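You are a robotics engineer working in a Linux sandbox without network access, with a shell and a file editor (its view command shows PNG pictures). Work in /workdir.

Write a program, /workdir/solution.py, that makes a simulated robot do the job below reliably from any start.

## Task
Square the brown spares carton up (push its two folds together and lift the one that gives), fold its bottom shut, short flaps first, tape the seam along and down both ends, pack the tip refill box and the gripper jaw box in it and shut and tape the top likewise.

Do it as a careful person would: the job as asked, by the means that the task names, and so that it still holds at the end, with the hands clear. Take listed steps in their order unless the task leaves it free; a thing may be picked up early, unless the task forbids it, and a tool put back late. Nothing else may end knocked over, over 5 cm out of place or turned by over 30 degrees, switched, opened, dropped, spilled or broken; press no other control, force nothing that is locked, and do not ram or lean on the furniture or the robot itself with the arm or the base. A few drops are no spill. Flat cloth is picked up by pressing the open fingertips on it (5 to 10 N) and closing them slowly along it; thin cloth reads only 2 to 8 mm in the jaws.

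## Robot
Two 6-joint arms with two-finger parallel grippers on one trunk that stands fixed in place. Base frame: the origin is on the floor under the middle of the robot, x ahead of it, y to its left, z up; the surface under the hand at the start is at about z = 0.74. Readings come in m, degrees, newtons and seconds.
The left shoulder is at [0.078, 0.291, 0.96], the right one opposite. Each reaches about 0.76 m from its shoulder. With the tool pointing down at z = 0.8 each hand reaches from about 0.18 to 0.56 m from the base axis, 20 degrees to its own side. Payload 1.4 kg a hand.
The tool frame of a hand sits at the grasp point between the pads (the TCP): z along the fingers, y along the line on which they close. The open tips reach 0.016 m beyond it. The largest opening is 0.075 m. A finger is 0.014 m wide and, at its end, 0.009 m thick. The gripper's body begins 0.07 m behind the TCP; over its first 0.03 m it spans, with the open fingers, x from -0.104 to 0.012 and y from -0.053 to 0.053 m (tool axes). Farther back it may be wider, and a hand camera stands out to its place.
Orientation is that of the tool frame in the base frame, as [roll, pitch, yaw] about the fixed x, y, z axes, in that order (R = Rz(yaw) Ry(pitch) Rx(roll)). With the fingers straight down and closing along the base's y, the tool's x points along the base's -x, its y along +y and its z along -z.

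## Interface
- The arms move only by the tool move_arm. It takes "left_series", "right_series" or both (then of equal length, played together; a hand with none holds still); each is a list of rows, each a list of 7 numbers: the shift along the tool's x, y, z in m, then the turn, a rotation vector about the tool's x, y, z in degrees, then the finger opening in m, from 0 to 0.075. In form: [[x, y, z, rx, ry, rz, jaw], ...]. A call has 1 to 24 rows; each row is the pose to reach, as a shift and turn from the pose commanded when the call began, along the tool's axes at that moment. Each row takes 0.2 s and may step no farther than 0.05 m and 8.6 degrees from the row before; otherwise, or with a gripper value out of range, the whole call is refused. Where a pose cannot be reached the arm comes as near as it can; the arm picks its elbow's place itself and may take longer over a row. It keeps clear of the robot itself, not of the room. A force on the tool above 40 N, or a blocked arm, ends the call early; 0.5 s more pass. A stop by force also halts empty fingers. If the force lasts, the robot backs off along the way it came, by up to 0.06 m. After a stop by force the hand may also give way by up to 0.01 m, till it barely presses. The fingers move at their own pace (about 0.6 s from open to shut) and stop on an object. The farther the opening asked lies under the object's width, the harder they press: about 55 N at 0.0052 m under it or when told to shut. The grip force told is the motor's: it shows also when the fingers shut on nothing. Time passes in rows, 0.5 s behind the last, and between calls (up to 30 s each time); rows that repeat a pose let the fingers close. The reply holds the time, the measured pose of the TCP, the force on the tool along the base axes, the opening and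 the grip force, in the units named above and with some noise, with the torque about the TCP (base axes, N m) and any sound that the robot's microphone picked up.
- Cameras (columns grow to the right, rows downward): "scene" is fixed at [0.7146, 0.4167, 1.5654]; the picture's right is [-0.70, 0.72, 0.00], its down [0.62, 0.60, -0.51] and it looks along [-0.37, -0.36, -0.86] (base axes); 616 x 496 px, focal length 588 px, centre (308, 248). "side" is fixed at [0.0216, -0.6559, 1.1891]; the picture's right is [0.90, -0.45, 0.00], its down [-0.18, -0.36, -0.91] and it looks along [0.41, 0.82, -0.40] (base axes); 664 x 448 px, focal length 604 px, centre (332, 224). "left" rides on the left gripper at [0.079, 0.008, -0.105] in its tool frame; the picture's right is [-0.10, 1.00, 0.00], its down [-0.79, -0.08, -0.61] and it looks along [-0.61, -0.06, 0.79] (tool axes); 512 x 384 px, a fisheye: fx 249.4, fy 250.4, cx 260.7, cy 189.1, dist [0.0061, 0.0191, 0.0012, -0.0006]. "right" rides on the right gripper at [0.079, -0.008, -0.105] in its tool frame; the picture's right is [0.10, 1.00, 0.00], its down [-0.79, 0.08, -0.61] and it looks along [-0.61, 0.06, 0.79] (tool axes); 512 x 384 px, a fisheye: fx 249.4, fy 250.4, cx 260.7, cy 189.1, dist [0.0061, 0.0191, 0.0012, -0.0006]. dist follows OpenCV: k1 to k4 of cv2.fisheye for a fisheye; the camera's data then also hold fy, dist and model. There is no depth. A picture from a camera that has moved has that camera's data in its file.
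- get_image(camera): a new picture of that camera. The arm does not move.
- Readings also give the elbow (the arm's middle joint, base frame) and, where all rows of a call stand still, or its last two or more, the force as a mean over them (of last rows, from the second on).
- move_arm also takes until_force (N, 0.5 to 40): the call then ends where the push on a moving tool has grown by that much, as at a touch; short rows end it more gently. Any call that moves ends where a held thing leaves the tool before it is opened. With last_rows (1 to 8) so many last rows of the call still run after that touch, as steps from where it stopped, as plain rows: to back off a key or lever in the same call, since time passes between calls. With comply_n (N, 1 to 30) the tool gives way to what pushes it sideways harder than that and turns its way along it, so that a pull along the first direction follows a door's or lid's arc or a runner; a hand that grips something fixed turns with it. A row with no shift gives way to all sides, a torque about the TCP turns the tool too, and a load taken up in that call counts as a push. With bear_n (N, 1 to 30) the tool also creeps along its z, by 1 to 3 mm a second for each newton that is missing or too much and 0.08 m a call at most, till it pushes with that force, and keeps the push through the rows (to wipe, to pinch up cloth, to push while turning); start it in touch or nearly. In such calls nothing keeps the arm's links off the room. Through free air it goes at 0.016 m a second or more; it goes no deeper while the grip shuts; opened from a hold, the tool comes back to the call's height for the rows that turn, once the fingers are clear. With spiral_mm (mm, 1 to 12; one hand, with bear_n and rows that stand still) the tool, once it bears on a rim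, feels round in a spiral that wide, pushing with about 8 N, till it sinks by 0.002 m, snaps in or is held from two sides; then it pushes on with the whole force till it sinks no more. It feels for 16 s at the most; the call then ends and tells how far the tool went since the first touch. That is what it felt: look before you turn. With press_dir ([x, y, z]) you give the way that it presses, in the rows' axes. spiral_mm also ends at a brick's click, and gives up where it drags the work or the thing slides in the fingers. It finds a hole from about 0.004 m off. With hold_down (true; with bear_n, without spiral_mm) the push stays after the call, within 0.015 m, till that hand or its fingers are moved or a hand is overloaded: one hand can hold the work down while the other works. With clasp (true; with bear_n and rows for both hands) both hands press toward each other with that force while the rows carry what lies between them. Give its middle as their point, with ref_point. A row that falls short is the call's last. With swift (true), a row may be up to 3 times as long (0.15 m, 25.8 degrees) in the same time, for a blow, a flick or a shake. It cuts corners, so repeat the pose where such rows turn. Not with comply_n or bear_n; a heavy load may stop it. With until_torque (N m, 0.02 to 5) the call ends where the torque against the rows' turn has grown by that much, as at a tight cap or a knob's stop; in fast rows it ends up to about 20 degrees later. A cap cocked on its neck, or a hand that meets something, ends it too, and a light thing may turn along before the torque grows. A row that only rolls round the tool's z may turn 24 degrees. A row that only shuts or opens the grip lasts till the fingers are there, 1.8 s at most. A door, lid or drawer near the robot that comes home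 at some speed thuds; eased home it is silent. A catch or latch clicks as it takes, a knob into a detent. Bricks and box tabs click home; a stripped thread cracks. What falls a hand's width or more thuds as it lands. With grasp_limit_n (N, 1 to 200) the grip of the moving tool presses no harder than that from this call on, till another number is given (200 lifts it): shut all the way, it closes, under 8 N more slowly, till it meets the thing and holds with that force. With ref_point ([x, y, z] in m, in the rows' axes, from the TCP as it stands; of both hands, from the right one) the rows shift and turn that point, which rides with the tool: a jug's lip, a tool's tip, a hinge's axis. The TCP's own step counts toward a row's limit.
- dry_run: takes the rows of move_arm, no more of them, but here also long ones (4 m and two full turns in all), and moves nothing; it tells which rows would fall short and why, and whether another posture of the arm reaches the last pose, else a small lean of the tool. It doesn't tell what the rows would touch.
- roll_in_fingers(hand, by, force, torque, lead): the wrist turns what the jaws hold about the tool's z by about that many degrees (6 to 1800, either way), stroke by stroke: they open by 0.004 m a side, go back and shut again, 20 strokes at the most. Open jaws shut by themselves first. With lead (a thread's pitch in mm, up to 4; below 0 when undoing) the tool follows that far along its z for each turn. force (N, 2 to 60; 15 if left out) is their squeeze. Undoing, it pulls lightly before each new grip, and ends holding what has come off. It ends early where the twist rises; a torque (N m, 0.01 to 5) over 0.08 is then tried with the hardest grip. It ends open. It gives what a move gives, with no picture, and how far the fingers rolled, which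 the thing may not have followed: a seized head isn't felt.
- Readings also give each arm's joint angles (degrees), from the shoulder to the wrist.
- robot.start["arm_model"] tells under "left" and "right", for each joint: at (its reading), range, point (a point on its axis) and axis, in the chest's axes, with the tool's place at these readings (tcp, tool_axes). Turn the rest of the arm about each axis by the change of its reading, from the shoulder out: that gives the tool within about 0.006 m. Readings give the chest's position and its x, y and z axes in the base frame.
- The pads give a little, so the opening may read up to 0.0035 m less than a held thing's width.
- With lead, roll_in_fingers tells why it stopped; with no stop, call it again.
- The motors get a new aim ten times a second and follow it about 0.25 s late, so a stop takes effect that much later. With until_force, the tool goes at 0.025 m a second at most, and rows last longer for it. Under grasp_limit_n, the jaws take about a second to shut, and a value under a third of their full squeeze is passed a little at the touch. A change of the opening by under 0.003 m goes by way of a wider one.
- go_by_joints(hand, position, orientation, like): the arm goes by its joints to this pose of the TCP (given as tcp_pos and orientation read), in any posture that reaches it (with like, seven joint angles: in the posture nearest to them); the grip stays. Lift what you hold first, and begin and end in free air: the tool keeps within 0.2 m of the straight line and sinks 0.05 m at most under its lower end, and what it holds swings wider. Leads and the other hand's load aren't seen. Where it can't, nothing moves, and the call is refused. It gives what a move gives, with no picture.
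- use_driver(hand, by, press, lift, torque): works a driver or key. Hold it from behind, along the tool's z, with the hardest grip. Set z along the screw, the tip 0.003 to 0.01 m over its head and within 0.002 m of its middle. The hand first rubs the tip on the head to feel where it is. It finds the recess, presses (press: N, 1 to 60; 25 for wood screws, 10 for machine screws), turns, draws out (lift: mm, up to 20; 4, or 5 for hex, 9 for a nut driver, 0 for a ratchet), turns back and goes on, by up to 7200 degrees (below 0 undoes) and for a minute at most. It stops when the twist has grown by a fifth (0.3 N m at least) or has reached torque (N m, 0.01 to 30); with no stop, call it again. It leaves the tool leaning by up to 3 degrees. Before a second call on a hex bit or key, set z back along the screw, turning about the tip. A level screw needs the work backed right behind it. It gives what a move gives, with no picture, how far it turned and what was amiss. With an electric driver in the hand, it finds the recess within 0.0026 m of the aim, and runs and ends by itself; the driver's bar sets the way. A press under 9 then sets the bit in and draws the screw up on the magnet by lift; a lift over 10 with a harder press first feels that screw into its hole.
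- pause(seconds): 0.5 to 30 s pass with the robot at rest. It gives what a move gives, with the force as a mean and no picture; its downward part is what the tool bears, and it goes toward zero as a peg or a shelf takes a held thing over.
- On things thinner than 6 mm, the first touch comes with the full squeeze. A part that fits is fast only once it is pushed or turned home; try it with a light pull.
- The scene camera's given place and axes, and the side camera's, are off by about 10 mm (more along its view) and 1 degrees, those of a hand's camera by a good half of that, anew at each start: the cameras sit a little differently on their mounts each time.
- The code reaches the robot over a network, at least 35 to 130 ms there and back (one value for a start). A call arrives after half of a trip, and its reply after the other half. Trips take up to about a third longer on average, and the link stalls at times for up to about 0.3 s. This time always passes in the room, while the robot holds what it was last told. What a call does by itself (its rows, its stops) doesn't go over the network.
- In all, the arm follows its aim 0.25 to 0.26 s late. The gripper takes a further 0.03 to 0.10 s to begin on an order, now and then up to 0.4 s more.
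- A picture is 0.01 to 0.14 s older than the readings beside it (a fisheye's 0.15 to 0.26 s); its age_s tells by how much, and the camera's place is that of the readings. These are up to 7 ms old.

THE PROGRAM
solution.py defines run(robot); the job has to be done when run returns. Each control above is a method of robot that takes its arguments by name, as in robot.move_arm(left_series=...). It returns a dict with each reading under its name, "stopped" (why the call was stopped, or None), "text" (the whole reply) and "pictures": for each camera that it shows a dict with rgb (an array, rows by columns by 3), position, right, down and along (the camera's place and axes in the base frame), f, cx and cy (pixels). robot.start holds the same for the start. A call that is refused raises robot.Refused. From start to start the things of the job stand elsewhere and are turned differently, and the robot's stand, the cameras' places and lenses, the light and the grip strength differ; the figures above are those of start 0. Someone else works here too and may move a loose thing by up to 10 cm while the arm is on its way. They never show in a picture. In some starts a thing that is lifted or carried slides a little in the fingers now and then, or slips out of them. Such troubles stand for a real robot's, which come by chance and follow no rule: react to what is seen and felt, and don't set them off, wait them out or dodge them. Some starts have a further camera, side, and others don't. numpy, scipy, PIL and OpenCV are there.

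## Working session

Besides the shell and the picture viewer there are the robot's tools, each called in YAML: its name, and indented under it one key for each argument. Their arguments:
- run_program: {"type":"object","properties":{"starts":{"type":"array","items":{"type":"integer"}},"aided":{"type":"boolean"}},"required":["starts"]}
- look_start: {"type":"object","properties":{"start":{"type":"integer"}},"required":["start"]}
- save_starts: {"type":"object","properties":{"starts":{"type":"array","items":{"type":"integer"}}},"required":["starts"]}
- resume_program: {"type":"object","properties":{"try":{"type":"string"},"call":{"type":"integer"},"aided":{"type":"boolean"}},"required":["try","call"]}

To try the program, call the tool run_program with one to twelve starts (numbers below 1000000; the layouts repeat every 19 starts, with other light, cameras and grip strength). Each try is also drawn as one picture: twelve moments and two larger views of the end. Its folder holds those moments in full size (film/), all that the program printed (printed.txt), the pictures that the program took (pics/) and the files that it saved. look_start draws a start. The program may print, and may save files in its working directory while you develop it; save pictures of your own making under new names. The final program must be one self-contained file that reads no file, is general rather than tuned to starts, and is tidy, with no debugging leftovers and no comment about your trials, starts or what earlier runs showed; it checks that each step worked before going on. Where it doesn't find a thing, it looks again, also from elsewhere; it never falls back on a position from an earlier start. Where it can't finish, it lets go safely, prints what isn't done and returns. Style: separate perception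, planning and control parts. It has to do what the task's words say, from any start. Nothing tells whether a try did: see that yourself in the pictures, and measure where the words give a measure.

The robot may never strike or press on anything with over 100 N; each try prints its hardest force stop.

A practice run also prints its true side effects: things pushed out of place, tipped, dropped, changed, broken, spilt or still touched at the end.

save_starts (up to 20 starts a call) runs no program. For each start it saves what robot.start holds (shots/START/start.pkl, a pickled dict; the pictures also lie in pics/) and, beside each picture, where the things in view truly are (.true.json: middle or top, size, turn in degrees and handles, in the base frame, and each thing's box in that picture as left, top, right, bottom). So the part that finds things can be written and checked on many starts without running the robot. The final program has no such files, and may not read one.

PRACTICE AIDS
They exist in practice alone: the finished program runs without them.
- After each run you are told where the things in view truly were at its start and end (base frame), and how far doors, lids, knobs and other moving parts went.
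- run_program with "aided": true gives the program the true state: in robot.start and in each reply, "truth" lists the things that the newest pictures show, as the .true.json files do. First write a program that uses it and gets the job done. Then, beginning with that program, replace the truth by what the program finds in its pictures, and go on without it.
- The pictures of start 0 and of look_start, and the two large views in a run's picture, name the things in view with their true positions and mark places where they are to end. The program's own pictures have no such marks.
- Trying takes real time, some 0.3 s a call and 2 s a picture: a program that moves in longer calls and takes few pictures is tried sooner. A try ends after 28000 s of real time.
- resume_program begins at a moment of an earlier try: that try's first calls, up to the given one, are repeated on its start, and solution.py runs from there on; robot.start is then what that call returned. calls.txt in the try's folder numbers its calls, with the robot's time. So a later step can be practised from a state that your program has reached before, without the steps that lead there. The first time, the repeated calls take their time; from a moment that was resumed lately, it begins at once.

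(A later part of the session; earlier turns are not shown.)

```bash
cd /workdir; cat s/d_planning.py
```

```text
# ======================================================================================================
# Planning
# ======================================================================================================

WORK_AREA = np.array([(0.2, -0.28), (0.6, -0.335), (0.6, 0.325), (0.2, 0.29)])    # the hands sweep it low
PARKING = ((0.22, 0.7), (-0.65, 0.55))      # where things may be set aside
UNSEEN = [(block(0.4, 1.0, 0.58), pose(p=[0.73, 0, TABLE])), (block(0.9, 2.0, 0.14), pose(p=[0.6, 0, TABLE]))]
FLAT_PLACE = level([0.368, 0.06, TABLE], -90)
FOLDING_PLACE = level([0.355, 0, TABLE], -90)
TAPING_PLACES = [level([x, y, TABLE], yaw) for x, y, yaw in ((0.42, -0.035, -33), (0.41, -0.035, -34), (0.405, -0.035, -37))]
RELAXED = np.array([0, 10, 110, 30, 90, 0.0])
SIGHT_LINE = rot(Y, 20)                     # turns the line that a hand's camera sees best along onto the tool's z
CAMERA = np.array([0.079, 0, -0.105])
# Where a hand's camera may stand as seen from what it looks at: the distance, and pairs of an azimuth,
# counted toward the hand's side, and an elevation.
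OUTER_BEARINGS = 0.42, ((180, 62), (150, 55), (180, 50), (150, 42), (-150, 50), (125, 55))
INNER_BEARINGS = 0.42, ((105, 45), (130, 45), (80, 42), (150, 55), (105, 30), (130, 30), (150, 35))
CLOSE_BEARINGS = 0.27, ((92, 30), (100, 30), (100, 40), (105, 33), (110, 28))


class Aim:
    """A tool pose (None: stay), the force to exert there at a point in tool axes, and the jaws' opening."""

    def __init__(self, T=None, force=NONE, jaw=None, at=0.012 * Z):
        self.T, self.force, self.jaw, self.at = T, np.asarray(force, float), jaw, at


# ------------------------------------------------------------------------------------------ free ways

class Space:
    """The boxes that an arm has to keep off."""

    def __init__(self, solids):
        self.solids, solids = solids, [*solids, *ROBOT_STAND, TABLE_TOP]
        self.R = np.array([T[:3, :3] for _, T in solids])
        self.p = np.array([T[:3, 3] for _, T in solids])
        self.half = np.array([solid.half for solid, _ in solids])

    def gaps(self, spheres):
        """For each box, how far the nearest of the spheres is from it."""
        beyond = abs((spheres[None, :, :3] - self.p[:, None]) @ self.R) - self.half[:, None]
        return (length(np.maximum(beyond, 0)) + np.minimum(beyond.max(axis=2), 0) - spheres[:, 3]).min(axis=1)


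def gap_between(these, those):
    """How far the spheres of two arms are apart, beyond what the robot itself keeps between them."""
    return (length(these[:, None, :3] - those[None, :, :3]) - these[:, 3:] - those[:, 3]).min() - 0.035


def route(arm, other, goal, space, chance, clearance=0.025):
    """A way by the joints to a pose. Gives how much clearance it lacks at its worst, and its poses."""
    kinematics, obstacle = arm.kinematics, other.spheres(other.q_aim, whole=True)

    def room(q):
        spheres = arm.spheres(q)
        return np.r_[space.gaps(spheres), gap_between(spheres, obstacle)]

    start, end = arm.q_aim, kinematics.solve(goal, arm.q_aim)[0]
    room_at_start, room_at_end = room(start), room(end)

    def lack(way, limit):
        worst = 0.0
        for a, b in zip(way, way[1:]):
            for q in np.linspace(a, b, int(abs(b - a).max() / 4) + 2)[1:]:
                near_ends = np.minimum(room_at_start + 0.001 * abs(q - start).max(),
                                       room_at_end + 0.001 * abs(q - end).max())
                worst = max(worst, (np.minimum(clearance, near_ends - 0.004) - room(q)).max())
                if worst >= limit:
                    return worst
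        return worst

    best = lack([start, end], 1), []
    for attempt in range(120):
        if best[0] <= 0:
            break
        vias = []
        for share in ([0.5], [0.15, 0.85])[attempt % 2]:
            T = kinematics.forward(start + (end - start) * np.clip(share + 0.2 * chance.normal(), 0, 1))
            detour = (0.04 * SIDE[arm.name] * Y + 0.1 * Z + 0.06 * chance.normal(size=3)) * min(1, 0.25 + attempt / 40)
            via = kinematics.inverse(shifted(T, detour), start + (end - start) * share, 12)[0]
            vias.append(np.clip(via, kinematics.low + 8, kinematics.high - 8))
        best = min(best, (lack([start, *vias, end], best[0]), vias), key=lambda tried: tried[0])
    return max(best[0], clearance - room_at_end[-1]), [kinematics.forward(q) for q in best[1]] + [goal]


def comfort(arm, poses, space=None, jaw=0.0):
    """A measure in degrees of how easily an arm takes some poses in turn; below 0 it can't."""
    q, worst = RELAXED, np.inf
    for k, T in enumerate(poses):
        q, miss = arm.kinematics.inverse(T, q, 25) if k else arm.kinematics.solve(T, q)
        worst = min(worst, arm.kinematics.ease(q, miss))
        if space and worst > 0:
            worst = min(worst, 2000 * space.gaps(arm.kinematics.spheres(q, jaw)[:-UPPER_ARM]).min())
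    return worst


# ------------------------------------------------------------------------------------------ viewpoints

def gaze(target, azimuth, elevation, distance, roll):
    """The tool pose from which the hand's camera looks at a point."""
    away = rot(Z, azimuth) @ rot(Y, -elevation) @ X
    R = axes(-away, -Z) @ rot(Z, roll) @ SIGHT_LINE
    return pose(R, target + distance * away - R @ CAMERA)


def hiding(spheres, camera, marks):
    """The share of some marks that an arm's spheres hide from a camera."""
    return (nearest_sphere(spheres * [1, 1, 1, 1.4], camera, unit(marks - camera)) < length(marks - camera)).mean()


def viewpoints(arm, target, space, other_arm, scene_camera, bearings=None):
    """Poses from which a hand sees a point; first those in which the arm leaves the scene camera's view free."""
    marks = target + np.array(list(product((-0.1, 0, 0.1), (-0.13, 0, 0.13), (-0.03, 0.05))))
    distance, directions = bearings or (OUTER_BEARINGS if target[1] * SIDE[arm.name] > 0.15 else INNER_BEARINGS)
    found = []
    for azimuth, elevation in directions:
        for roll in (0, 45, -45, 90):
            T = gaze(target, azimuth * SIDE[arm.name], elevation, distance, roll * SIDE[arm.name])
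            q, miss = arm.kinematics.inverse(T, RELAXED, 20)
            spheres = arm.kinematics.spheres(q, JAW_OPEN)
            room = min(space.gaps(spheres[:-UPPER_ARM]).min(), gap_between(spheres, other_arm))
            if arm.kinematics.ease(q, miss) > 8 and room > 0.04:
                found.append((hiding(spheres, scene_camera, marks) + 0.03 * len(found), T))
                break
    return [T for _, T in sorted(found, key=lambda view: view[0])]


def at_rest(hand, ahead=0.3, aside=0.3):
    return Aim(slanted([ahead, aside * SIDE[hand], 1.0], Y * SIDE[hand], 10))


def out_of_sight(arm, camera, thing, space):
    """The rest at which an arm hides the least of a thing from a camera."""
    def cost(aim):
        spheres = arm.kinematics.spheres(arm.kinematics.solve(aim.T, RELAXED)[0], JAW_OPEN)
        return hiding(spheres, camera, marks_of(thing)) + (comfort(arm, [aim.T], space) < 8)

    return min((at_rest(arm.name, *place) for place in product((0.3, 0.42, 0.2), (0.3, 0.42, 0.55, 0.68))), key=cost)


def calibration_poses(arm, other, target, space, count=9):
    """Poses from which a hand sees the flat carton, with its joints as differently bent as can be."""
    chance, side, postures = np.random.default_rng(1), SIDE[arm.name], []
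    obstacle = other.spheres(other.q_aim, whole=True)
    for _ in range(250):
        azimuth, elevation, distance, roll = chance.uniform((50, 35, 0.27, -110), (200, 88, 0.38, 110))
        q, miss = arm.kinematics.inverse(gaze(target, azimuth * side, elevation, distance, roll), RELAXED, 12)
        spheres = arm.kinematics.spheres(q, JAW_OPEN)
        if (arm.kinematics.ease(q, miss) > 10 and space.gaps(spheres[:-UPPER_ARM]).min() > 0.025
                and gap_between(spheres, obstacle) > 0.045):
            postures.append(q)
    chosen = [arm.q_aim]
    for _ in range(min(count, len(postures))):
        chosen.append(max(postures, key=lambda q: length((q - chosen) * [1.5, 1.5, 1.5, 1, 1, 0.6]).min()))
    tour = [chosen.pop(0)]
    while chosen:
        tour.append(chosen.pop(int(abs(chosen - tour[-1]).max(axis=1).argmin())))
    return [arm.kinematics.forward(q) for q in tour[1:]]


# ------------------------------------------------------------------------------------------ grasps

def fingertips(point, z, x, reach=0.010):
    """The tool pose that puts the spot this far beyond the TCP on a point."""
    R = axes(z, x)
    return pose(R, np.asarray(point) - reach * R[:, 2])


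def slanted(point, out, tilt):
    """Fingertips on a point, with the hand leaning toward out and its camera outermost."""
    return fingertips(point, -unit(out) * sin(tilt) - Z * cos(tilt), unit(out))


def gun_grasp(tilt=12, turn=0, along=0.0, roll=0):
    """The tool's pose in the gun's axes: on the handle close behind the roll, leaning back from it."""
    R = rot(HANDLE_WAY, roll) @ axes(-Z * cos(tilt) - HANDLE_WAY * sin(tilt), -HANDLE_WAY) @ rot(Z, turn)
    return pose(R, HANDLE + (along - 0.041) * HANDLE_WAY - 0.001 * Z)


def swinging_over(arm, gun, space):
    """Plans to raise the gun by the end of its handle till it hangs, turn it round and lower it on its other face.

    Its head stays on the table while it swings between the fingers. Gives the comfort and the tool's poses.
    """
    way = unit(gun.T[:3, :3] @ HANDLE_WAY * [1, 1, 0])
    end = apply(gun.T, HANDLE + 0.04 * HANDLE_WAY)
    foot = np.array([*(end - 0.285 * way)[:2], TABLE])

    def tool(angle, turn, lift=0.0):
        return pose(rot(Z, turn) @ axes(-Z, way), foot + rot(np.cross(way, Z), angle) @ (end - foot) + lift * Z)

    def poses(first, turn):
        return ([tool(angle, first) for angle in range(0, 85, 14)]
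                + [tool(84, first + share * turn, 0.03) for share in np.linspace(0, 1, 5)]
                + [tool(angle, first + turn, -0.005 * sin(angle)) for angle in range(84, -1, -14)])

    swept = Space(space.solids).gaps(np.array([[*foot + 0.12 * Z, 0.11], [*foot + 0.04 * Z, 0.035], *placed_spheres(
        shifted(gun.turned_over().T, 0.01 * Z), GUN_SPHERES)]))[:-1].min()
    plans = [poses(first, turn) for first, turn in product((0, 180), (180, -180))]
    return max(((min(2000 * swept, comfort(arm, plan, space, 0.05)), plan) for plan in plans), key=lambda rated: rated[0])


def box_grasp(box, pitch, along=0.0, roll=0):
    """The tool's pose in a box's axes: across it at its top, with the hand's camera toward the box's +x."""
    return pose(rot(X, roll) @ rot(Y, pitch) @ np.diag([1, -1, -1]), [along, 0, box.size[2] / 2 - 0.002])


def turned_round(box):
    return box.at(box.T @ level(NONE, 180))


def grasp_comfort(arm, thing, grasp, space):
    T = thing.T @ grasp
    return comfort(arm, [shifted(T, 0.06 * Z), T], Space(space.solids + thing.bulk()), min(thing.grip.width + 0.028, JAW_OPEN))


def best_grasp(arm, choices, space):
    """Of some triples of a cost, a thing and a grasp, the best; it is given with its comfort in place of the cost."""
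    rated = [(grasp_comfort(arm, thing, grasp, space), cost, thing, grasp) for cost, thing, grasp in choices]
    ease, _, thing, grasp = max(rated, key=lambda choice: (choice[0] > 3, min(choice[0], 20) - choice[1]))
    return ease, thing, grasp


def packing_grasps(box, hand, place):
    """The grasps with which a hand fits in the carton while the box is at this place along it."""
    return [(0.3 * pitch, candidate, box_grasp(box, pitch, 0.003 - 0.0017 * pitch + SIDE[hand] * place))
            for candidate, pitch in product((box, turned_round(box)), (0, 10, 20))]


def moving_grasps(thing):
    """The grasps with which a thing can be set elsewhere."""
    if isinstance(thing, Gun):
        ways = product((12, 30, 50, -5, -25), (0, 180), (0, 0.02, 0.05), (0, 22, -22, 180, 158, -158))
        choices = [(0.1 * abs(tilt - 12) + turn / 60 + 150 * along + 0.3 * abs(wrapped(roll, 180)), thing,
                    gun_grasp(tilt, turn, along, roll)) for tilt, turn, along, roll in ways]
        return [choice for choice in choices if (thing.T @ choice[2])[2, 2] < -0.2]
    return [(0.05 * abs(pitch) + 100 * along + 0.4 * abs(roll), box, box_grasp(thing, pitch, along, roll))
            for box, pitch, along, roll in product((thing, turned_round(thing)), (-20, 0, 20, 40), (0, 0.03), (0, 15, -15))]


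def footprint(*things):
    return cv2.convexHull(np.float32(np.vstack([thing.corners()[:, :2] for thing in things])))[:, 0]


def clearance(these, those):
    """About how far two convex polygons are apart; below 0 they overlap."""
    gaps = []
    for a, b in ((these, those), (those, these)):
        sides = unit(np.roll(a, -1, axis=0) - a)
        normals = np.c_[sides[:, 1], -sides[:, 0]]
        gaps.append(((b @ normals.T).min(axis=0) - (a @ normals.T).max(axis=0)).max())
    return max(gaps)


def parking_places(thing, taken, turns):
    """The thing at free places of the table, clear of the polygons taken; the nearest come first."""
    (near, far), (right, left) = PARKING
    steps = product(np.arange(-0.3, 0.31, 0.02), np.arange(-0.36, 0.37, 0.02), turns)
    for x, y, turn in sorted(steps, key=lambda step: np.hypot(*step[:2]) + 0.0005 * abs(step[2])):
        moved = thing.nudged({'x': x, 'y': y, 'yaw': turn})
        shape = footprint(moved)
        if ((shape > (near, right)) & (shape < (far, left))).all() and all(
                clearance(shape, polygon) > gap for polygon, gap in taken):
            yield moved


# ------------------------------------------------------------------------------------------ the carton

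def edge_on(footing, hand, along, height, tilt, across=0.0):
    """Shut fingers that lean out along the lying carton, with their inner edge at a place of its footing."""
    inward = SIDE[hand] * X
    middle = np.array([along, across, height]) - FINGER_THICK * (inward * cos(tilt) + Z * sin(tilt))
    return footing @ fingertips(middle, inward * sin(tilt) - Z * cos(tilt), -Y, FINGER_END)


def dragging(footing, height, press=0, across=0.0):
    """Both hands on the flat carton."""
    return [Aim(edge_on(footing, hand, along, height, 15, across), -press * Z, 0)
            for hand, along in zip(HANDS, (-0.03, 0.17))]


def rolling(carton, goal, forward):
    """Plans a quarter roll away from the robot, with the carton clasped by its short walls.

    The hands take it near its middle, forward of it by so much. Gives a function that tells the hands' aims
    for an angle, a height over the table, a gap to the walls and a squeeze, and the carton as it ends.
    """
    start = level(carton.middle(), yaw_of(carton.T)) @ pose(p=-forward * Y)
    corners, held = apply(inv(start), carton.corners()), inv(start) @ carton.T
    end = goal @ pose(p=-held[2, 3] * Y)

    def aims(angle, height, gap=0.0, squeeze=0):
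        frame = between(start, end, angle / 90)
        frame[2, 3] = TABLE + 0.002 + height - (corners @ rot(X, -angle).T)[:, 2].min()
        frame = frame @ pose(rot(X, 52 - angle))
        return [Aim(frame @ slanted(-side * X * (0.116 + gap), -side * X, 49) @ pose(rot(Z, -145 * side)),
                    side * squeeze * frame[:3, 0], 0) for side in SIDE.values()]

    return aims, carton.at(end @ pose(rot(X, -90)) @ held)


def can_roll(arms, carton):
    """Whether the hands can take the lying carton for a roll, with some room left to the robot's stand."""
    aims = rolling(carton, FOLDING_PLACE, 0.01)[0](0, 0.01, 0.01)
    return all(comfort(arms[hand], [aim.T, shifted(aim.T, -0.017 * X)], Space([])) > 3 for hand, aim in zip(HANDS, aims))


def carrying(arms, carton, goal):
    """Plans to clasp the carton high on two walls and set it down at a goal.

    Gives a function that tells the hands' aims for a share of the way, a height, a gap and a squeeze.
    """
    start = carton.rim()
    end = shifted(goal, (start[2, 3] - TABLE) * Z)
    axis = 0 if abs(wrapped(yaw_of(start) + 90)) < 45 else 1
    space = Space(carton.solids())

    def aim(hand, style, share, height=0.0, gap=0.0, squeeze=0):
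        frame = between(start, end, share)
        out = frame[:3, axis] * np.sign(start[1, axis]) * SIDE[hand]
        point = frame[:3, 3] + out * ((LONG, WIDE)[axis] / 2 + 0.011 + gap) + Z * (height - 0.018)
        return Aim(slanted(point, rot(Z, style[0]) @ out, 48) @ pose(rot(Z, style[1])), -squeeze * out, 0)

    def ease(hand, style):
        return min(comfort(arms[hand], [aim(hand, style, share, 0.02, 0.02).T for share in (0, 1)]) - 15,
                   comfort(arms[hand], [aim(hand, style, 0, 0, 0.006).T], space))

    styles = list(product((-50, -35, -20, 0, 20, 35, 50), (-135, -90, -45, 45, 90, 135, 180)))
    best = {hand: max(styles, key=lambda style: ease(hand, style)) for hand in HANDS}
    return lambda *place, **more: [aim(hand, best[hand], *place, **more) for hand in HANDS]


def flap_axes(inward, angle):
    """The direction along a flap at this angle, and that out of its outer face."""
    return Z * cos(angle) + inward * sin(angle), Z * sin(angle) - inward * cos(angle)


def on_short_flap(rim, hand, angle, push=0, gap=0.0):
    """Shut fingers on the outside of the short flap on a hand's side."""
    inward = SIDE[hand] * X
    along, out = flap_axes(inward, angle)
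    point = -inward * LONG / 2 - Z * BOARD + along * (0.058 - 0.00004 * angle) + out * (BOARD + 0.005 + gap)
    tilt = np.interp(angle, (-30, 0, 90, 150), (60, 55, 40, 20))
    return Aim(rim @ slanted(point, -inward, tilt), -push * rim[:3, :3] @ out, 0)


def in_short_flap(rim, hand, angle, push=0, gap=0.0, height=0.0):
    """Shut fingers on the inside of the short flap on a hand's side, which is bent out by this angle."""
    inward = SIDE[hand] * X
    along, out = flap_axes(inward, -angle)
    point = -inward * (LONG / 2 - (FINGER_THICK + gap) * cos(angle)) + along * 0.055
    point = point + Z * (0.004 * sin(angle) - BOARD + height)
    return Aim(rim @ fingertips(point, -Z, -Y, 0.012), push * rim[:3, :3] @ out, 0)


def on_long_flap(rim, wall, angle, push=0, gap=0.0, radius=0.052):
    """Shut fingers on the outside of a long flap: the right hand's on the front one, the left hand's on the back one."""
    inward, place, lean, tilt, thick = {'front': (Y, -0.055, -Y, 57, 0.006),
                                        'back': (-Y, -0.03, 0.9 * Y - X, 50, 0.006 + 0.004 * cos(angle))}[wall]
    along, out = flap_axes(inward, angle)
    point = X * place - inward * WIDE / 2 + along * radius + out * (BOARD + thick + gap)
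    return Aim(rim @ slanted(point, lean, tilt), -push * rim[:3, :3] @ out, 0)


def astride_back_flap(rim, across, height, jaw, pull=0):
    """The left hand with a finger on either side of the back flap; the inner one keeps the short flap down."""
    return Aim(rim @ slanted([-0.06, across, height], -X, 50), -pull * rim[:3, 1], jaw)


def against_front_wall(rim, gap, push=0):
    return Aim(rim @ slanted([-0.03, -0.08 - gap, -0.012], -Y, 57), push * rim[:3, 1], 0)


def pinching(rim, hand, height, jaw, wall=90):
    """The left hand round the upright back flap, or the right hand round the front flap."""
    side = SIDE[hand]
    point = side * np.array([WIDE / 2 * cos(wall) - 0.04, WIDE / 2 * sin(wall) + BOARD / 2, 0]) + Z * (0.048 + height)
    return Aim(rim @ slanted(point, -side * X, 35), jaw=jaw)


def on_both_flaps(rim, angle, press=0, height=0.0):
    """The left hand with a finger on either long flap."""
    along, out = flap_axes(-Y, angle)
    finger = Y * WIDE / 2 + 0.047 * along + out * [0, 0.008, 0.009]
    return Aim(rim @ slanted([-0.06, 0, finger[2] + height], -X, 25), -press * Z, 2 * finger[1] - FINGER_THICK)


def beside_seam(rim, along, across, height=0.0, press=0):
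    """The left hand on the shut back flap, with its elbow out of the tape gun's way."""
    point = [along, across, BOARD + 0.008 + height]
    return Aim(rim @ fingertips(point, 0.33 * X - 0.53 * Y - Z, rot(Z, 108) @ -X, 0.012), -press * Z, 0)


def gun_on_seam(rim, along, height, lean):
    """The gun with its roller over the seam, leading toward the left wall; its handle leans that way."""
    return rim @ pose(rot(Y, -lean) @ np.column_stack([X, Z, -Y]), [along, 0, BOARD + height])


def taping_place(leaflets):
    """The first of some handy places at which the gun keeps clear of the leaflet, or else the clearest."""
    def gap(place):
        spheres = placed_spheres(gun_on_seam(shifted(place, 0.105 * Z), 0.135, -0.05, -8), GUN_SPHERES)
        return Space(solids_of(leaflets)).gaps(spheres)[:-len(ROBOT_STAND) - 1].min(initial=0.02)

    return max(TAPING_PLACES, key=gap)


def beside_box(carton, hand, across, height, tilt, pitch=0):
    """Shut fingers in the carton, with their tips this high over its floor."""
    R = rot(X, -tilt) @ rot(Z, 180 * (hand == 'left')) @ rot(Y, pitch) @ np.diag([1, -1, -1])
    return Aim(floor_of(carton) @ pose(R, [0, across, height]) @ pose(p=-FINGER_END * Z), jaw=0)


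def floor_of(carton):
    return level([*carton.T[:2, 3], TABLE + 0.0085], yaw_of(carton.T))


def in_carton(carton, box, hand, along, across, height, tilt, pitch):
    """The pose of a box this high over the floor of the carton."""
    rise = box.size[2] / 2 * cos(tilt) + box.size[1] / 2 * abs(sin(tilt)) + height
    return floor_of(carton) @ pose(rot(X, -tilt) @ rot(Z, 180 * (hand == 'left')) @ rot(Y, pitch), [along, across, rise])
```

```bash
cd /workdir; sed -n 350,532p s/f_job.py
```

```text
        self.expect(*(self.carton.laid(footing, angle) for angle in (85, 60, 40, 20, 2)))
        self.pushes += 1
        if wall < 10:
            rig.move(left(-0.012, 0.012, tilt=0), right(0.009, 0.012), speed=0.08)
            rig.move(left(-0.012, 0, -4 * Z, 0), right(0.009, 0, -4 * Z), speed=0.04, hold=1)
            note(1, Z, tilt=0)
            for height in (0.002, 0.0035, 0.005):
                rig.move([left(-0.012, height, tilt=0), left(reached(u)[1] + 0.003, height, 4 * u, 0)], speed=0.025, hold=1)
                if np.subtract(*reached(u, tilt=0)) > -0.006:
                    break
            if not -0.006 < np.subtract(*reached(u, tilt=0)) < 0.012:
                raise Interrupted('the fingers missed the folds')
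            note(0, u, tilt=0)
            rig.move([left(force=2 * u - 7 * Z), left(force=8 * u - 4 * Z)],
                     [right(force=-2 * u - 7 * Z), right(force=-8 * u - 4 * Z)], hold=1)
            note(0, u)
            note(1, Z)
            for push in (8, 16, 20, 24, 26, 29, 32)[:4 + self.pushes]:
                rig.move(left(force=push * u - (2 + 0.1 * push) * Z), right(-0.0013, 0.03, 0.5 * Z - push * u), speed=0.04, hold=2)
                if np.subtract(*reached(u)) > 0.05:
                    raise Interrupted('a finger slipped off its fold')
                if reached(Z)[1] > 0.046:
                    break
        else:
            rig.move([left(-0.02, tilt=30), left(force=-2 * Z, tilt=30)], [right(0.014), right()], speed=0.04)
        for angle, tilt, push, press in ((30, 13, 6, -1), (45, 15, 5, 0), (65, 25, 5, 1), (85, 38, 5, 3), (100, 46, 4, 8)):
            if angle > wall + 5:
                rig.move(left(force=(push - 1) * u - 2 * Z, tilt=max(tilt, 30 * (wall > 10))), corner(angle, push, press), speed=0.06)
                if length(self.arms['right'].error()) > 0.03:
                    raise Interrupted('the folds did not give')
        rig.move([left(-0.025, 0.015, tilt=46), left(-0.14, 0.08, tilt=38)])
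        for angle, press in ((115, 7), (130, 5), (140, 5)):
            rig.move(right=corner(angle, 1, press), speed=0.05)
        rig.pause(3)
        for angle, press in ((115, 5), (90, 4)):
            rig.move(right=corner(angle, 0, press), speed=0.05)
        rig.move(right=shifted(self.arms['right'].aim, 0.03 * u + 0.04 * Z), speed=0.04)
        self.find(CARTON)

    # -------------------------------------------------------------------------------------- moving the carton

    def stand(self, upward):
        """Rolls the carton till its upper end points up (1) or down (-1)."""
        for _ in range(4):
            if self.carton.T[2, 2] * upward > 0.5:
                return
            standing = abs(self.carton.T[2, 2]) > 0.5
            if standing or not can_roll(self.arms, self.carton):
                self.bring(shifted(FOLDING_PLACE, 0.035 * X))
            taped = self.carton.flap('front') > 80
            self.roll(shifted(FOLDING_PLACE, 0.045 * standing * X), 0.02 if taped and not standing else 0.01)
        raise Interrupted('the carton does not stand')

    def roll(self, goal, forward):
        aims, rolled = rolling(self.carton, goal, forward)
        rig = self.rig
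        self.approach(*aims(0, 0.02, 0.025))
        self.expect(rolled, rolled.at(pose(rot(Y, 90) @ rolled.T[:3, :3], goal[:3, 3] + 0.15 * X)))
        rig.move(*aims(0, 0, 0.02))
        rig.settle(*HANDS)
        rig.move_both([aims(0, 0), aims(0, 0, squeeze=6)], speed=0.04)
        rig.move_both([aims(angle, 0.022, squeeze=6) for angle in range(0, 91, 15)], speed=0.08, turn=4)
        rig.move_both([aims(90, -0.002, squeeze=6), aims(90, 0)], speed=0.04)
        rig.move(*aims(90, 0, 0.022), speed=0.08)
        self.find(CARTON)

    def bring(self, place, *leeway):
        """Carries the carton to a place, in stages that the hands can follow."""
        for _ in range(5):
            if near(self.carton.T, place, *leeway):
                return
            start = level([*self.carton.T[:2, 3], TABLE], yaw_of(self.carton.T))
            shift, turn = apart(start, place)
            self.carry(between(start, place, 1 / np.ceil(max(shift / 0.11, turn / 33))))
        raise Interrupted('the carton does not stay where it is put')

    def carry(self, goal):
        aims, rig = carrying(self.arms, self.carton, goal), self.rig
        self.approach(*aims(0, 0.02, 0.025))
        self.expect(self.carton.moved(goal))
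        rig.move(*aims(0, 0, 0.02))
        rig.move_both([aims(0), aims(0, squeeze=5)], speed=0.04)
        rig.move_both([aims(share, 0.012, squeeze=5) for share in np.linspace(0, 1, 4)], speed=0.07, turn=3)
        rig.move_both([aims(1, -0.002, squeeze=5), aims(1)], speed=0.04)
        rig.move_both([aims(1, 0, 0.02), aims(1, 0.02, 0.025)], speed=0.1)
        self.find(CARTON)

    def swing(self, goal):
        """Slides the standing carton to a place by its upright back flap."""
        start, rig = self.carton.rim(), self.rig
        end = shifted(goal, (start[2, 3] - TABLE) * Z)
        self.approach(pinching(start, 'left', 0.05, 0.05), at_rest('right'))
        self.expect(self.carton.at(goal))
        rig.move(pinching(start, 'left', 0, 0.05), speed=0.08)
        rig.settle('left')
        rig.move(pinching(start, 'left', 0, 0), rows=5)
        rig.move([pinching(between(start, end, k / 5), 'left', 0, 0) for k in range(1, 6)], speed=0.08, turn=4)
        rig.settle('left')
        rig.move(pinching(end, 'left', 0, 0.05), rows=4)
        rig.move(pinching(end, 'left', 0.05, 0.05))
        self.find(CARTON)

    def set_square(self):
        """Brings the carton before the robot. While both its ends are open, its walls give way easily."""
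        for _ in range(3):
            if abs(self.carton.angles['wall'] - 90) < 4:
                return self.bring(FOLDING_PLACE)
            self.bring(FOLDING_PLACE, 0.05, 9)
            self.true_up(FOLDING_PLACE)
        raise Interrupted('the carton does not stay square')

    def true_up(self, goal):
        """Takes the open carton by its long flaps and slides it to a place with its walls square."""
        start, wall, rig = self.carton.rim(), self.carton.angles['wall'], self.rig
        end = shifted(goal, (start[2, 3] - TABLE) * Z)

        def aims(share, height, jaw):
            return [pinching(between(start, end, share), hand, height, jaw, wall + share * (91 - wall)) for hand in HANDS]

        self.approach(*aims(0, 0.05, 0.055))
        self.expect(self.carton.at(goal, angles={'wall': 90}))
        rig.move(*aims(0, 0, 0.055), speed=0.08)
        rig.move(*aims(0, 0, 0), rows=5)
        rig.move_both([aims(share, 0.003, 0) for share in (0.3, 0.6, 1)], speed=0.06, turn=3)
        rig.move(*aims(1, 0, 0.05), rows=4)
        rig.move(*aims(1, 0.05, 0.05))
        self.find(CARTON)

    def turn_over(self):
        self.stand(-1)
        self.things[CARTON] = self.carton.renamed()

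    # -------------------------------------------------------------------------------------- shutting an end

    def close_end(self):
        if not self.strip_laid:
            self.fold_flaps()
            self.tape()
        self.stow_gun()
        self.check_tape()

    def fold_flaps(self):
        if self.carton.flap('front') < 25 and min(map(self.carton.flap, HANDS)) < 70:
            self.set_square()
            self.fold_short_flaps()
        place = taping_place([self.things[LEAFLET]] if LEAFLET in self.things else [])
        for _ in range(3):
            if self.carton.flap('back') < 25 and not near(self.carton.T, place, 0.011, 3):
                self.swing(place)
        self.bring(place, 0.02, 5)
        if self.carton.flap('front') < 40:
            self.bend_front_flap()
        if self.carton.flap('back') < 40:
            self.bend_back_flap()

    def fold_short_flaps(self):
        """Folds the short flaps far in, since they spring back by two fifths; boxes inside stop the left one early."""
        rim, rig = self.carton.rim(), self.rig
        first, last = (-32, {'left': 140, 'right': 165}) if self.packed else (-6, dict.fromkeys(HANDS, 165))

        def aims(angle, push=0, gap=0.0):
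            return [on_short_flap(rim, hand, min(angle, last[hand]), push, gap) for hand in HANDS]

        self.approach(*aims(first, 0, 0.03))
        self.expect(self.carton)
        rig.move(*aims(first), speed=0.05)
        rig.move_both([aims(angle, 2) for angle in range(first + 15, 151, 15)] + [aims(160, 3), aims(165, 5)], speed=0.05)
        self.expect(self.carton.folded(**{hand: 0.59 * angle for hand, angle in last.items()}))
        rig.pause(5)
        rig.move_both([aims(120), aims(90), aims(70), aims(70, 0, 0.03)], speed=0.08)
        if min(map(self.find(CARTON, pictures=self.view_ends()).flap, HANDS)) < 70:
            raise Interrupted('a short flap is not folded')

    def bend_front_flap(self):
        """Folds the front flap down once, while the left hand steadies the carton and keeps the short flap under."""
        rim, rig, first = self.carton.rim(), self.rig, self.carton.flap('front')
        angles = np.linspace(first, 88, 7)

        def steady(pull=0):
            return astride_back_flap(rim, 0.0475, 0.003, 0.053, pull)

        self.approach(astride_back_flap(rim, 0.058, 0.10, 0.065), on_long_flap(rim, 'front', first, gap=0.03))
        self.expect(self.carton.folded(front=51), self.carton.folded(front=25))
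```

```bash
cd /workdir; cat s/a_geometry.py s/b_models.py
```

```text
"""Squares up a flat carton, shuts and tapes its bottom, packs two boxes in it, and shuts and tapes its top.

The file has six parts: geometry, models of the robot and the things, perception, planning, control and
the job that ties them together. Lengths are in metres, angles in degrees and forces in newtons.
"""
import copy
from collections import namedtuple
from functools import lru_cache
from itertools import product

import cv2
import numpy as np
from scipy.ndimage import map_coordinates, uniform_filter
from scipy.optimize import least_squares
from scipy.spatial.transform import Rotation


# ======================================================================================================
# Geometry
# ======================================================================================================

X, Y, Z = np.eye(3)
NONE = np.zeros(3)


def sin(degrees):
    return np.sin(np.radians(degrees))


def cos(degrees):
    return np.cos(np.radians(degrees))


def length(vectors):
    return np.linalg.norm(vectors, axis=-1)


def unit(vectors):
    vectors = np.asarray(vectors, float)
    return vectors / np.maximum(length(vectors), 1e-12)[..., None]


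def wrapped(degrees, period=360):
    return (degrees + period / 2) % period - period / 2


def skew(v):
    return np.array([[0, -v[2], v[1]], [v[2], 0, -v[0]], [-v[1], v[0], 0]])


def rot(axis, degrees):
    K = skew(unit(axis))
    return np.eye(3) + sin(degrees) * K + (1 - cos(degrees)) * K @ K


def rotvec(R):
    return Rotation.from_matrix(R).as_rotvec()


def axes(z, x):
    """The rotation with this z axis and its x axis as near to x as can be."""
    z = unit(z)
    x = unit(x - z * np.dot(x, z))
    return np.column_stack([x, skew(z) @ x, z])


def pose(R=np.eye(3), p=NONE):
    T = np.eye(4)
    T[:3, :3], T[:3, 3] = R, p
    return T


def level(p, yaw):
    return pose(rot(Z, yaw), p)


def inv(T):
    return pose(T[:3, :3].T, -T[:3, :3].T @ T[:3, 3])


def apply(T, points):
    return np.asarray(points) @ T[:3, :3].T + T[:3, 3]


def shifted(T, by):
    return pose(T[:3, :3], T[:3, 3] + by)


def yaw_of(T):
    return np.degrees(np.arctan2(T[1, 0], T[0, 0]))


def twist(step):
    """The pose that a shift and a rotation vector in degrees stand for."""
    return pose(rot(step[3:], length(step[3:])), step[:3])


def untwist(T):
    return np.r_[T[:3, 3], np.degrees(rotvec(T[:3, :3]))]


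def between(A, B, share):
    return A @ twist(share * untwist(inv(A) @ B))


def apart(A, B):
    """The distance and the angle between two poses."""
    step = untwist(inv(A) @ B)
    return length(step[:3]), length(step[3:])


# ======================================================================================================
# Models
# ======================================================================================================

TABLE = 0.74
HANDS = ('left', 'right')
SIDE = {'left': 1, 'right': -1}
OTHER = {'left': 'right', 'right': 'left'}
JOINTS = [0, 1, 3, 4, 5, 6]                 # the third of the seven readings is no joint
JAW_OPEN = 0.075
FINGER_END = 0.016                          # how far the fingers reach beyond the TCP
FINGER_THICK = 0.009
UPPER_ARM = 6                               # how many spheres stand for the upper arm

PALM_SPHERES = np.array(
    [(x, y, -0.07, 0.011) for x in np.linspace(-0.085, 0.002, 5) for y in np.linspace(-0.043, 0.043, 5)]
    + [(-0.044, 0, z, 0.031) for z in (-0.105, -0.13, -0.155, -0.18)]
    + [(-0.083, 0, -0.09, 0.016), (0.05, 0, -0.115, 0.008), (0.03, 0, -0.117, 0.008), (0.01, 0, -0.12, 0.008),
       (0.083, 0, -0.11, 0.021)])
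FINGER_SPHERES = np.array([(x, 0, z, 0.005) for x, z in (
    (0.002, 0.011), (-0.002, 0.011), (0.003, -0.005), (0.004, -0.02), (0.005, -0.035), (0.006, -0.05),
    (-0.013, -0.002), (-0.027, -0.016), (-0.043, -0.03), (-0.062, -0.043), (-0.085, -0.053),
    (-0.02, -0.035), (-0.04, -0.05))])


def placed_spheres(T, spheres):
    return np.c_[apply(T, spheres[:, :3]), spheres[:, 3]]


class Kinematics:
    """One arm's chain of six joints, in the base frame."""

    def __init__(self, model, chest):
        self.at = np.array(model['at'])[JOINTS]
        self.low, self.high = np.array(model['range'])[JOINTS].T
        self.points = np.array(model['point'])[JOINTS] + chest
        self.axes = unit(np.array(model['axis'])[JOINTS])
        self.skews = np.array([skew(axis) for axis in self.axes])
        tool_axes = np.array(model['tool_axes'])
        self.tool = pose(axes(tool_axes[2], tool_axes[0]), np.array(model['tcp']) + chest)

    def chain(self, q):
        """The tool's pose, and a point on the axis of each joint with that axis."""
        turn = (q - self.at)[:, None, None]
        turns = np.eye(3) + sin(turn) * self.skews + (1 - cos(turn)) * self.skews @ self.skews
        R, p, points, directions = np.eye(3), NONE, [], []
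        for point, axis, r in zip(self.points, self.axes, turns):
            points.append(R @ point + p)
            directions.append(R @ axis)
            R = R @ r
            p = points[-1] - R @ point
        return pose(R, p) @ self.tool, np.array(points), np.array(directions)

    def forward(self, q):
        return self.chain(q)[0]

    def jacobian(self, q):
        T, points, directions = self.chain(q)
        return T, np.vstack([np.cross(directions, T[:3, 3] - points).T, directions.T])

    def inverse(self, goal, q, steps=60):
        """The joint angles near q that come nearest to a pose, and by how much they miss it."""
        q = np.array(q, float)
        for _ in range(steps):
            T, J = self.jacobian(q)
            error = np.r_[goal[:3, 3] - T[:3, 3], 0.2 * rotvec(goal[:3, :3] @ T[:3, :3].T)]
            if length(error) < 1e-4:
                break
            J[3:] *= 0.2
            step = np.degrees(np.linalg.solve(J.T @ J + 1e-4 * np.eye(6), J.T @ error))
            q, before = np.clip(q + step * min(1, 20 / abs(step).max()), self.low, self.high), q
            if abs(q - before).max() < 1e-3:
                break
        return q, length(error)

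    def ease(self, q, miss=0.0):
        """How many degrees a posture is from the joints' limits and from a stretched elbow."""
        return min((q - self.low).min(), (self.high - q).min(), q[2] - 20) - 1000 * miss

    def solve(self, goal, q):
        """As inverse, but from other postures too where the one near q falls short."""
        tries = []
        for seed in [q] + [[20, 10, 110, 30, 90, roll] for roll in (0, 80, -80)]:
            tries.append(self.inverse(goal, seed, 30))
            if tries[-1][1] < 1e-3:
                break
        return min(tries, key=lambda tried: tried[1])

    def spheres(self, q, jaw):
        """Spheres that fill the fingers, the palm, the wrist, the forearm and, last, the upper arm."""
        T, P, A = self.chain(q)
        out = np.array([0, jaw / 2 + 0.005, 0, 0])
        hand = np.vstack([FINGER_SPHERES + out, FINGER_SPHERES - out, PALM_SPHERES])
        links = [(*(P[4] + A[4] * t), r) for t, r in ((0, 0.032), (0.03, 0.032), (-0.07, 0.022))]
        links += [(*(P[3] + A[3] * t), 0.034) for t in (-0.01, 0.01)]
        links += [(*((P[3] + P[4] - A[4] * 0.04) / 2), 0.033)]
        links += [(*(P[3] + (P[2] - P[3]) * t), 0.036) for t in np.linspace(0.15, 1, 7)]
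        links += [(*P[2], 0.06)] + [(*(P[1] + (P[2] - P[1]) * t), 0.045) for t in np.linspace(0.8, 0, UPPER_ARM - 1)]
        return np.vstack([placed_spheres(T, hand), links])


class Solid:
    """A convex prism of one colour: a counterclockwise polygon in x and y, drawn out along z."""

    def __init__(self, outline, half_height, colour):
        outline = np.array(outline, float)
        n = len(outline)
        sides = unit(np.roll(outline, -1, axis=0) - outline)
        self.colour = colour
        self.corners = np.vstack([np.c_[outline, np.full(n, z)] for z in (-half_height, half_height)])
        self.half = abs(self.corners).max(axis=0)
        self.normals = np.vstack([np.c_[sides[:, 1], -sides[:, 0], np.zeros(n)], -Z, Z])
        self.offsets = (self.corners @ self.normals.T).max(axis=0)
        marks = []
        for i in range(n):
            j = (i + 1) % n
            for a, b, faces in ((i, j, (i, n)), (i + n, j + n, (i, n + 1)), (j, j + n, (i, j))):
                edge = self.corners[b] - self.corners[a]
                count = int(round(length(edge) / 0.008))
                marks += [(self.corners[a] + edge * (k + 0.5) / count, unit(edge), faces) for k in range(count)]
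        self.marks, self.mark_directions, self.mark_faces = map(np.array, zip(*marks))

    def entry(self, T, origin, rays):
        """How far each ray goes before it meets this solid at pose T."""
        normals = self.normals @ T[:3, :3].T
        room = self.offsets - normals @ (origin - T[:3, 3])
        rate = rays @ normals.T + 1e-12
        enter = np.where(rate < 0, room / rate, 0).max(axis=1)
        leave = np.where(rate > 0, room / rate, np.inf).min(axis=1)
        return np.where(enter < leave, enter, np.inf)


@lru_cache(maxsize=None)
def block(x, y, z, colour=None):
    return Solid([(x / 2, y / 2), (-x / 2, y / 2), (-x / 2, -y / 2), (x / 2, -y / 2)], z / 2, colour)


def disc(radius, height, colour=None):
    return Solid([(radius * cos(a), radius * sin(a)) for a in range(0, 360, 15)], height / 2, colour)


ROBOT_STAND = [(block(0.326, 0.88, 0.116), pose(p=[0, 0, 0.8])), (block(0.06, 0.06, 0.8), pose(p=[-0.035, 0, 1.2])),
               (block(0.13, 0.13, 0.16), pose(p=[0.07, 0.3, 0.93])),
               (block(0.13, 0.13, 0.16), pose(p=[0.07, -0.3, 0.93]))]
TABLE_TOP = (block(0.9, 2.0, 0.2), pose(p=[0.6, 0, TABLE - 0.1]))
# The ways in which a thing may be off, and how far; in the fingers they count along the tool's axes.
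ON_TABLE = {'x': 0.03, 'y': 0.03, 'yaw': 15}
PROPPED = {'x': 0.02, 'y': 0.02, 'z': 0.02, 'roll': 12, 'pitch': 12, 'yaw': 12}
IN_FINGERS = {'x': 0.012, 'y': 0.0015, 'z': 0.007, 'roll': 1, 'pitch': 3, 'yaw': 1}


# How a thing is held: its width between the fingers, the grip's force, its weight and where that acts, and its bulk.
Grip = namedtuple('Grip', 'width force weight balance spheres')


class Thing:
    """Something made of solids, with a pose T and the angles of its hinges."""
    period = 360                            # the turn about the vertical after which it looks the same
    plainness = 0.6                         # the share of its outline that shows at the least

    def __init__(self, name, parts, T=np.eye(4), grip=None):
        self.name, self.T, self.grip, self.angles, self.resting = name, T, grip, {}, True
        self._parts = parts

    def parts(self):
        return self._parts

    def lies_flat(self):
        return self.resting and abs(self.T[2, 2]) > 0.9999

    def freedoms(self):
        return ON_TABLE if self.lies_flat() else PROPPED

    def solids(self):
        return [(solid, self.T @ T) for solid, T in self.parts()]

    def bulk(self):
        """The solids that a hand has to keep off as it grasps the thing."""
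        return []

    def corners(self):
        return np.vstack([apply(T, solid.corners) for solid, T in self.solids()])

    def middle(self):
        return np.mean([T[:3, 3] for _, T in self.solids()], axis=0)

    def at(self, T=None, resting=None, angles=()):
        """A copy at another pose or with other angles; one that rests is set down on the table."""
        other = copy.copy(self)
        other.T = self.T if T is None else T
        other.resting = self.resting if resting is None else resting
        other.angles = {**self.angles, **dict(angles)}
        if other.resting:
            other.T = shifted(other.T, Z * (TABLE - other.corners()[:, 2].min()))
        return other

    def moved(self, place):
        """A copy that stands as before, but at another level frame."""
        return self.at(place @ inv(level(self.T[:3, 3], yaw_of(self.T))) @ self.T)

    def fallen(self):
        """The ways in which it may lie after a fall from where it is."""
        return [self.at(level(self.T[:3, 3], yaw_of(self.T)), resting=True)]

    def nudged(self, steps):
        """A copy that is shifted and turned along the base's axes, and bent, by the named steps."""
        step = twist(np.array([steps.get(name, 0.0) for name in IN_FINGERS]))
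        angles = {name: angle + steps[name] for name, angle in self.angles.items() if name in steps}
        return self.at(pose(step[:3, :3] @ self.T[:3, :3], self.T[:3, 3] + step[:3, 3]), angles=angles)


def solids_of(things):
    return [solid for thing in things for solid in thing.solids()]


LONG, WIDE, BOARD, FLAP, SLOT = 0.21, 0.14, 0.0039, 0.0712, 0.003
WALLS = ('front', 'right', 'back', 'left')
HINGE = {'front': 0.0507, 'back': 0.0507, 'left': 0.0468, 'right': 0.0468}
ENDS = {'upper': 1, 'lower': -1}
FACING = {'front': 'back', 'back': 'front', 'left': 'left', 'right': 'right', 'upper': 'lower', 'lower': 'upper'}
LYING = pose(rot(X, 90))


class Carton(Thing):
    """Axes: x along the long walls to the right wall, y from the front to the back wall, z to the upper end.

    The angle 'wall' lies between the front and the left wall. A flap's angle is 0 in line with its wall
    and 90 when shut. The flat carton lies on its front wall, with the upper end toward the robot.
    """

    def __init__(self):
        super().__init__('carton', None, level(NONE, -90) @ LYING)
        self.angles = {'wall': 2.0, **{flap: 0.0 for flap in product(ENDS, WALLS)}}

    def parts(self):
        across = X * cos(self.angles['wall']) + Y * sin(self.angles['wall'])
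        walls = {'front': (-across * WIDE / 2, X, -Y, LONG), 'back': (across * WIDE / 2, X, Y, LONG),
                 'left': (-X * LONG / 2, across, skew(Z) @ across, WIDE),
                 'right': (X * LONG / 2, across, -skew(Z) @ across, WIDE)}
        parts = []
        for name, (middle, along, out, width) in walls.items():
            parts.append((block(width, 2 * HINGE[name], BOARD, 'card'),
                          pose(axes(out, along), middle + out * BOARD / 2)))
            for end, sign in ENDS.items():
                fold = self.angles[end, name]
                reach = sign * Z * cos(fold) - out * sin(fold)
                face = out * cos(fold) + sign * Z * sin(fold)
                centre = middle + sign * Z * HINGE[name] + reach * FLAP / 2 + face * BOARD / 2
                parts.append((block(width - 2 * SLOT, FLAP, BOARD, 'card'), pose(axes(face, along), centre)))
        return parts

    def freedoms(self):
        if self.angles['wall'] < 5:
            return ON_TABLE
        if abs(self.T[2, 2]) < 0.5:
            return {**ON_TABLE, 'wall': 8}
        end = 'upper' if self.T[2, 2] > 0 else 'lower'
        return {**ON_TABLE, 'wall': 4, **{(end, name): 8 for name in WALLS if self.angles[end, name] < 75}}

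    def flap(self, name):
        return self.angles['upper', name]

    def laid(self, footing, wall):
        """A copy that lies on a footing with its walls at this angle."""
        return self.at(footing @ pose(p=X * cos(wall) * WIDE / 2) @ LYING, angles={'wall': wall})

    def folded(self, **flaps):
        """A copy with the named upper flaps at other angles."""
        return self.at(angles={('upper', name): angle for name, angle in flaps.items()})

    def renamed(self):
        """The same carton with upper and lower, and front and back, exchanged."""
        angles = {(FACING[end], FACING[name]): self.angles[end, name] for end, name in product(ENDS, WALLS)}
        return self.at(self.T @ pose(rot(X, 180)), angles={'wall': 180 - self.angles['wall'], **angles})

    def footing(self):
        """Of a lying carton: a level frame on the table under the middle of the front wall."""
        middle = self.T[:3, 3] - self.T[:3, 0] * cos(self.angles['wall']) * WIDE / 2
        return level([*middle[:2], TABLE], yaw_of(self.T))

    def rim(self):
        """Of a standing carton: a level frame on its axis at the height of the upper long hinges."""
        return level(self.T[:3, 3] + Z * HINGE['front'], yaw_of(self.T))


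class Box(Thing):
    period, plainness = 180, 0.5

    def __init__(self, name, size, colour):
        spheres = np.array([(x, 0, 0, 0.03) for x in np.linspace(-1, 1, 4) * (size[0] / 2 - 0.015)])
        super().__init__(name, [(block(*size, colour), np.eye(4))], grip=Grip(size[1], 25, 1.0, NONE, spheres))
        self.size, self.colour = np.array(size), colour

    def fallen(self):
        flat, = super().fallen()
        return [flat, Box(self.name, self.size[[0, 2, 1]], self.colour).at(flat.T)]


ROLLER = 0.0125                             # radius of the tape gun's roller
HANDLE, HANDLE_WAY = np.array([0.001, 0.2325, -0.002]), unit([-0.132, 0.991, 0])
GUN_SPHERES = np.array(
    [(0, 0, z, 0.013) for z in (-0.018, 0, 0.018)] + [(0.024, 0.014, z, 0.006) for z in (-0.022, 0, 0.022)]
    + [(0.044 + 0.036 * cos(a), 0.113 + 0.036 * sin(a), z, 0.018) for a in range(0, 360, 45) for z in (-0.011, 0.011)]
    + [(0.007, y, z, 0.014) for y in (0.03, 0.06) for z in (-0.016, 0.016)]
    + [(0, y, 0, 0.018) for y in np.linspace(0.17, 0.28, 6)])


class Gun(Thing):
    """Axes: the origin in the roller, x to the side where the tape trails, y to the handle, z along the roller."""

    def __init__(self):
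        frame = Solid([(-0.02, -0.095), (-0.005, -0.095), (0.03, 0), (0.025, 0.095), (-0.03, 0.095)], 0.001, None)
        super().__init__('tape gun', [
            (disc(0.054, 0.0495, 'tape'), pose(p=[0.044, 0.113, 0])),
            (disc(0.037, 0.002, 'blue'), pose(p=[0.044, 0.113, 0.026])),
            (block(0.131, 0.0195, 0.0285, 'blue'), pose(axes(Z, HANDLE_WAY), HANDLE)),
            (block(0.044, 0.06, 0.058), pose(p=[0.008, 0.016, 0])),
            (block(0.03, 0.03, 0.048), pose(p=[0.02, 0.06, 0])),
            (frame, pose(p=[0.02, 0.09, -0.028]))],
            grip=Grip(0.022, 200, 4.3, np.array([0.035, 0.125, 0]), GUN_SPHERES))

    @property
    def plainness(self):
        return 0.6 if self.lies_flat() else 0.7

    def bulk(self):
        return self.solids()[:1]

    def turned_over(self):
        """A copy that lies on its other face, with the handle where it was."""
        return self.at(self.T @ pose(rot(HANDLE_WAY, 180), HANDLE) @ pose(p=-HANDLE), resting=True)

    def fallen(self):
        flat, = super().fallen()
        return [flat, flat.turned_over()]


def leaflet():
    """A printed sheet that leans back on its stand. Axes: x along its foot, y to its back."""
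    return Thing('leaflet', [(block(0.42, 0.306, 0.002, 'paper'), pose(rot(X, 60), [0, -0.02, 0.1325])),
                             (block(0.40, 0.08, 0.18), pose(p=[0, 0.055, 0.09]))], level(NONE, -90))
```

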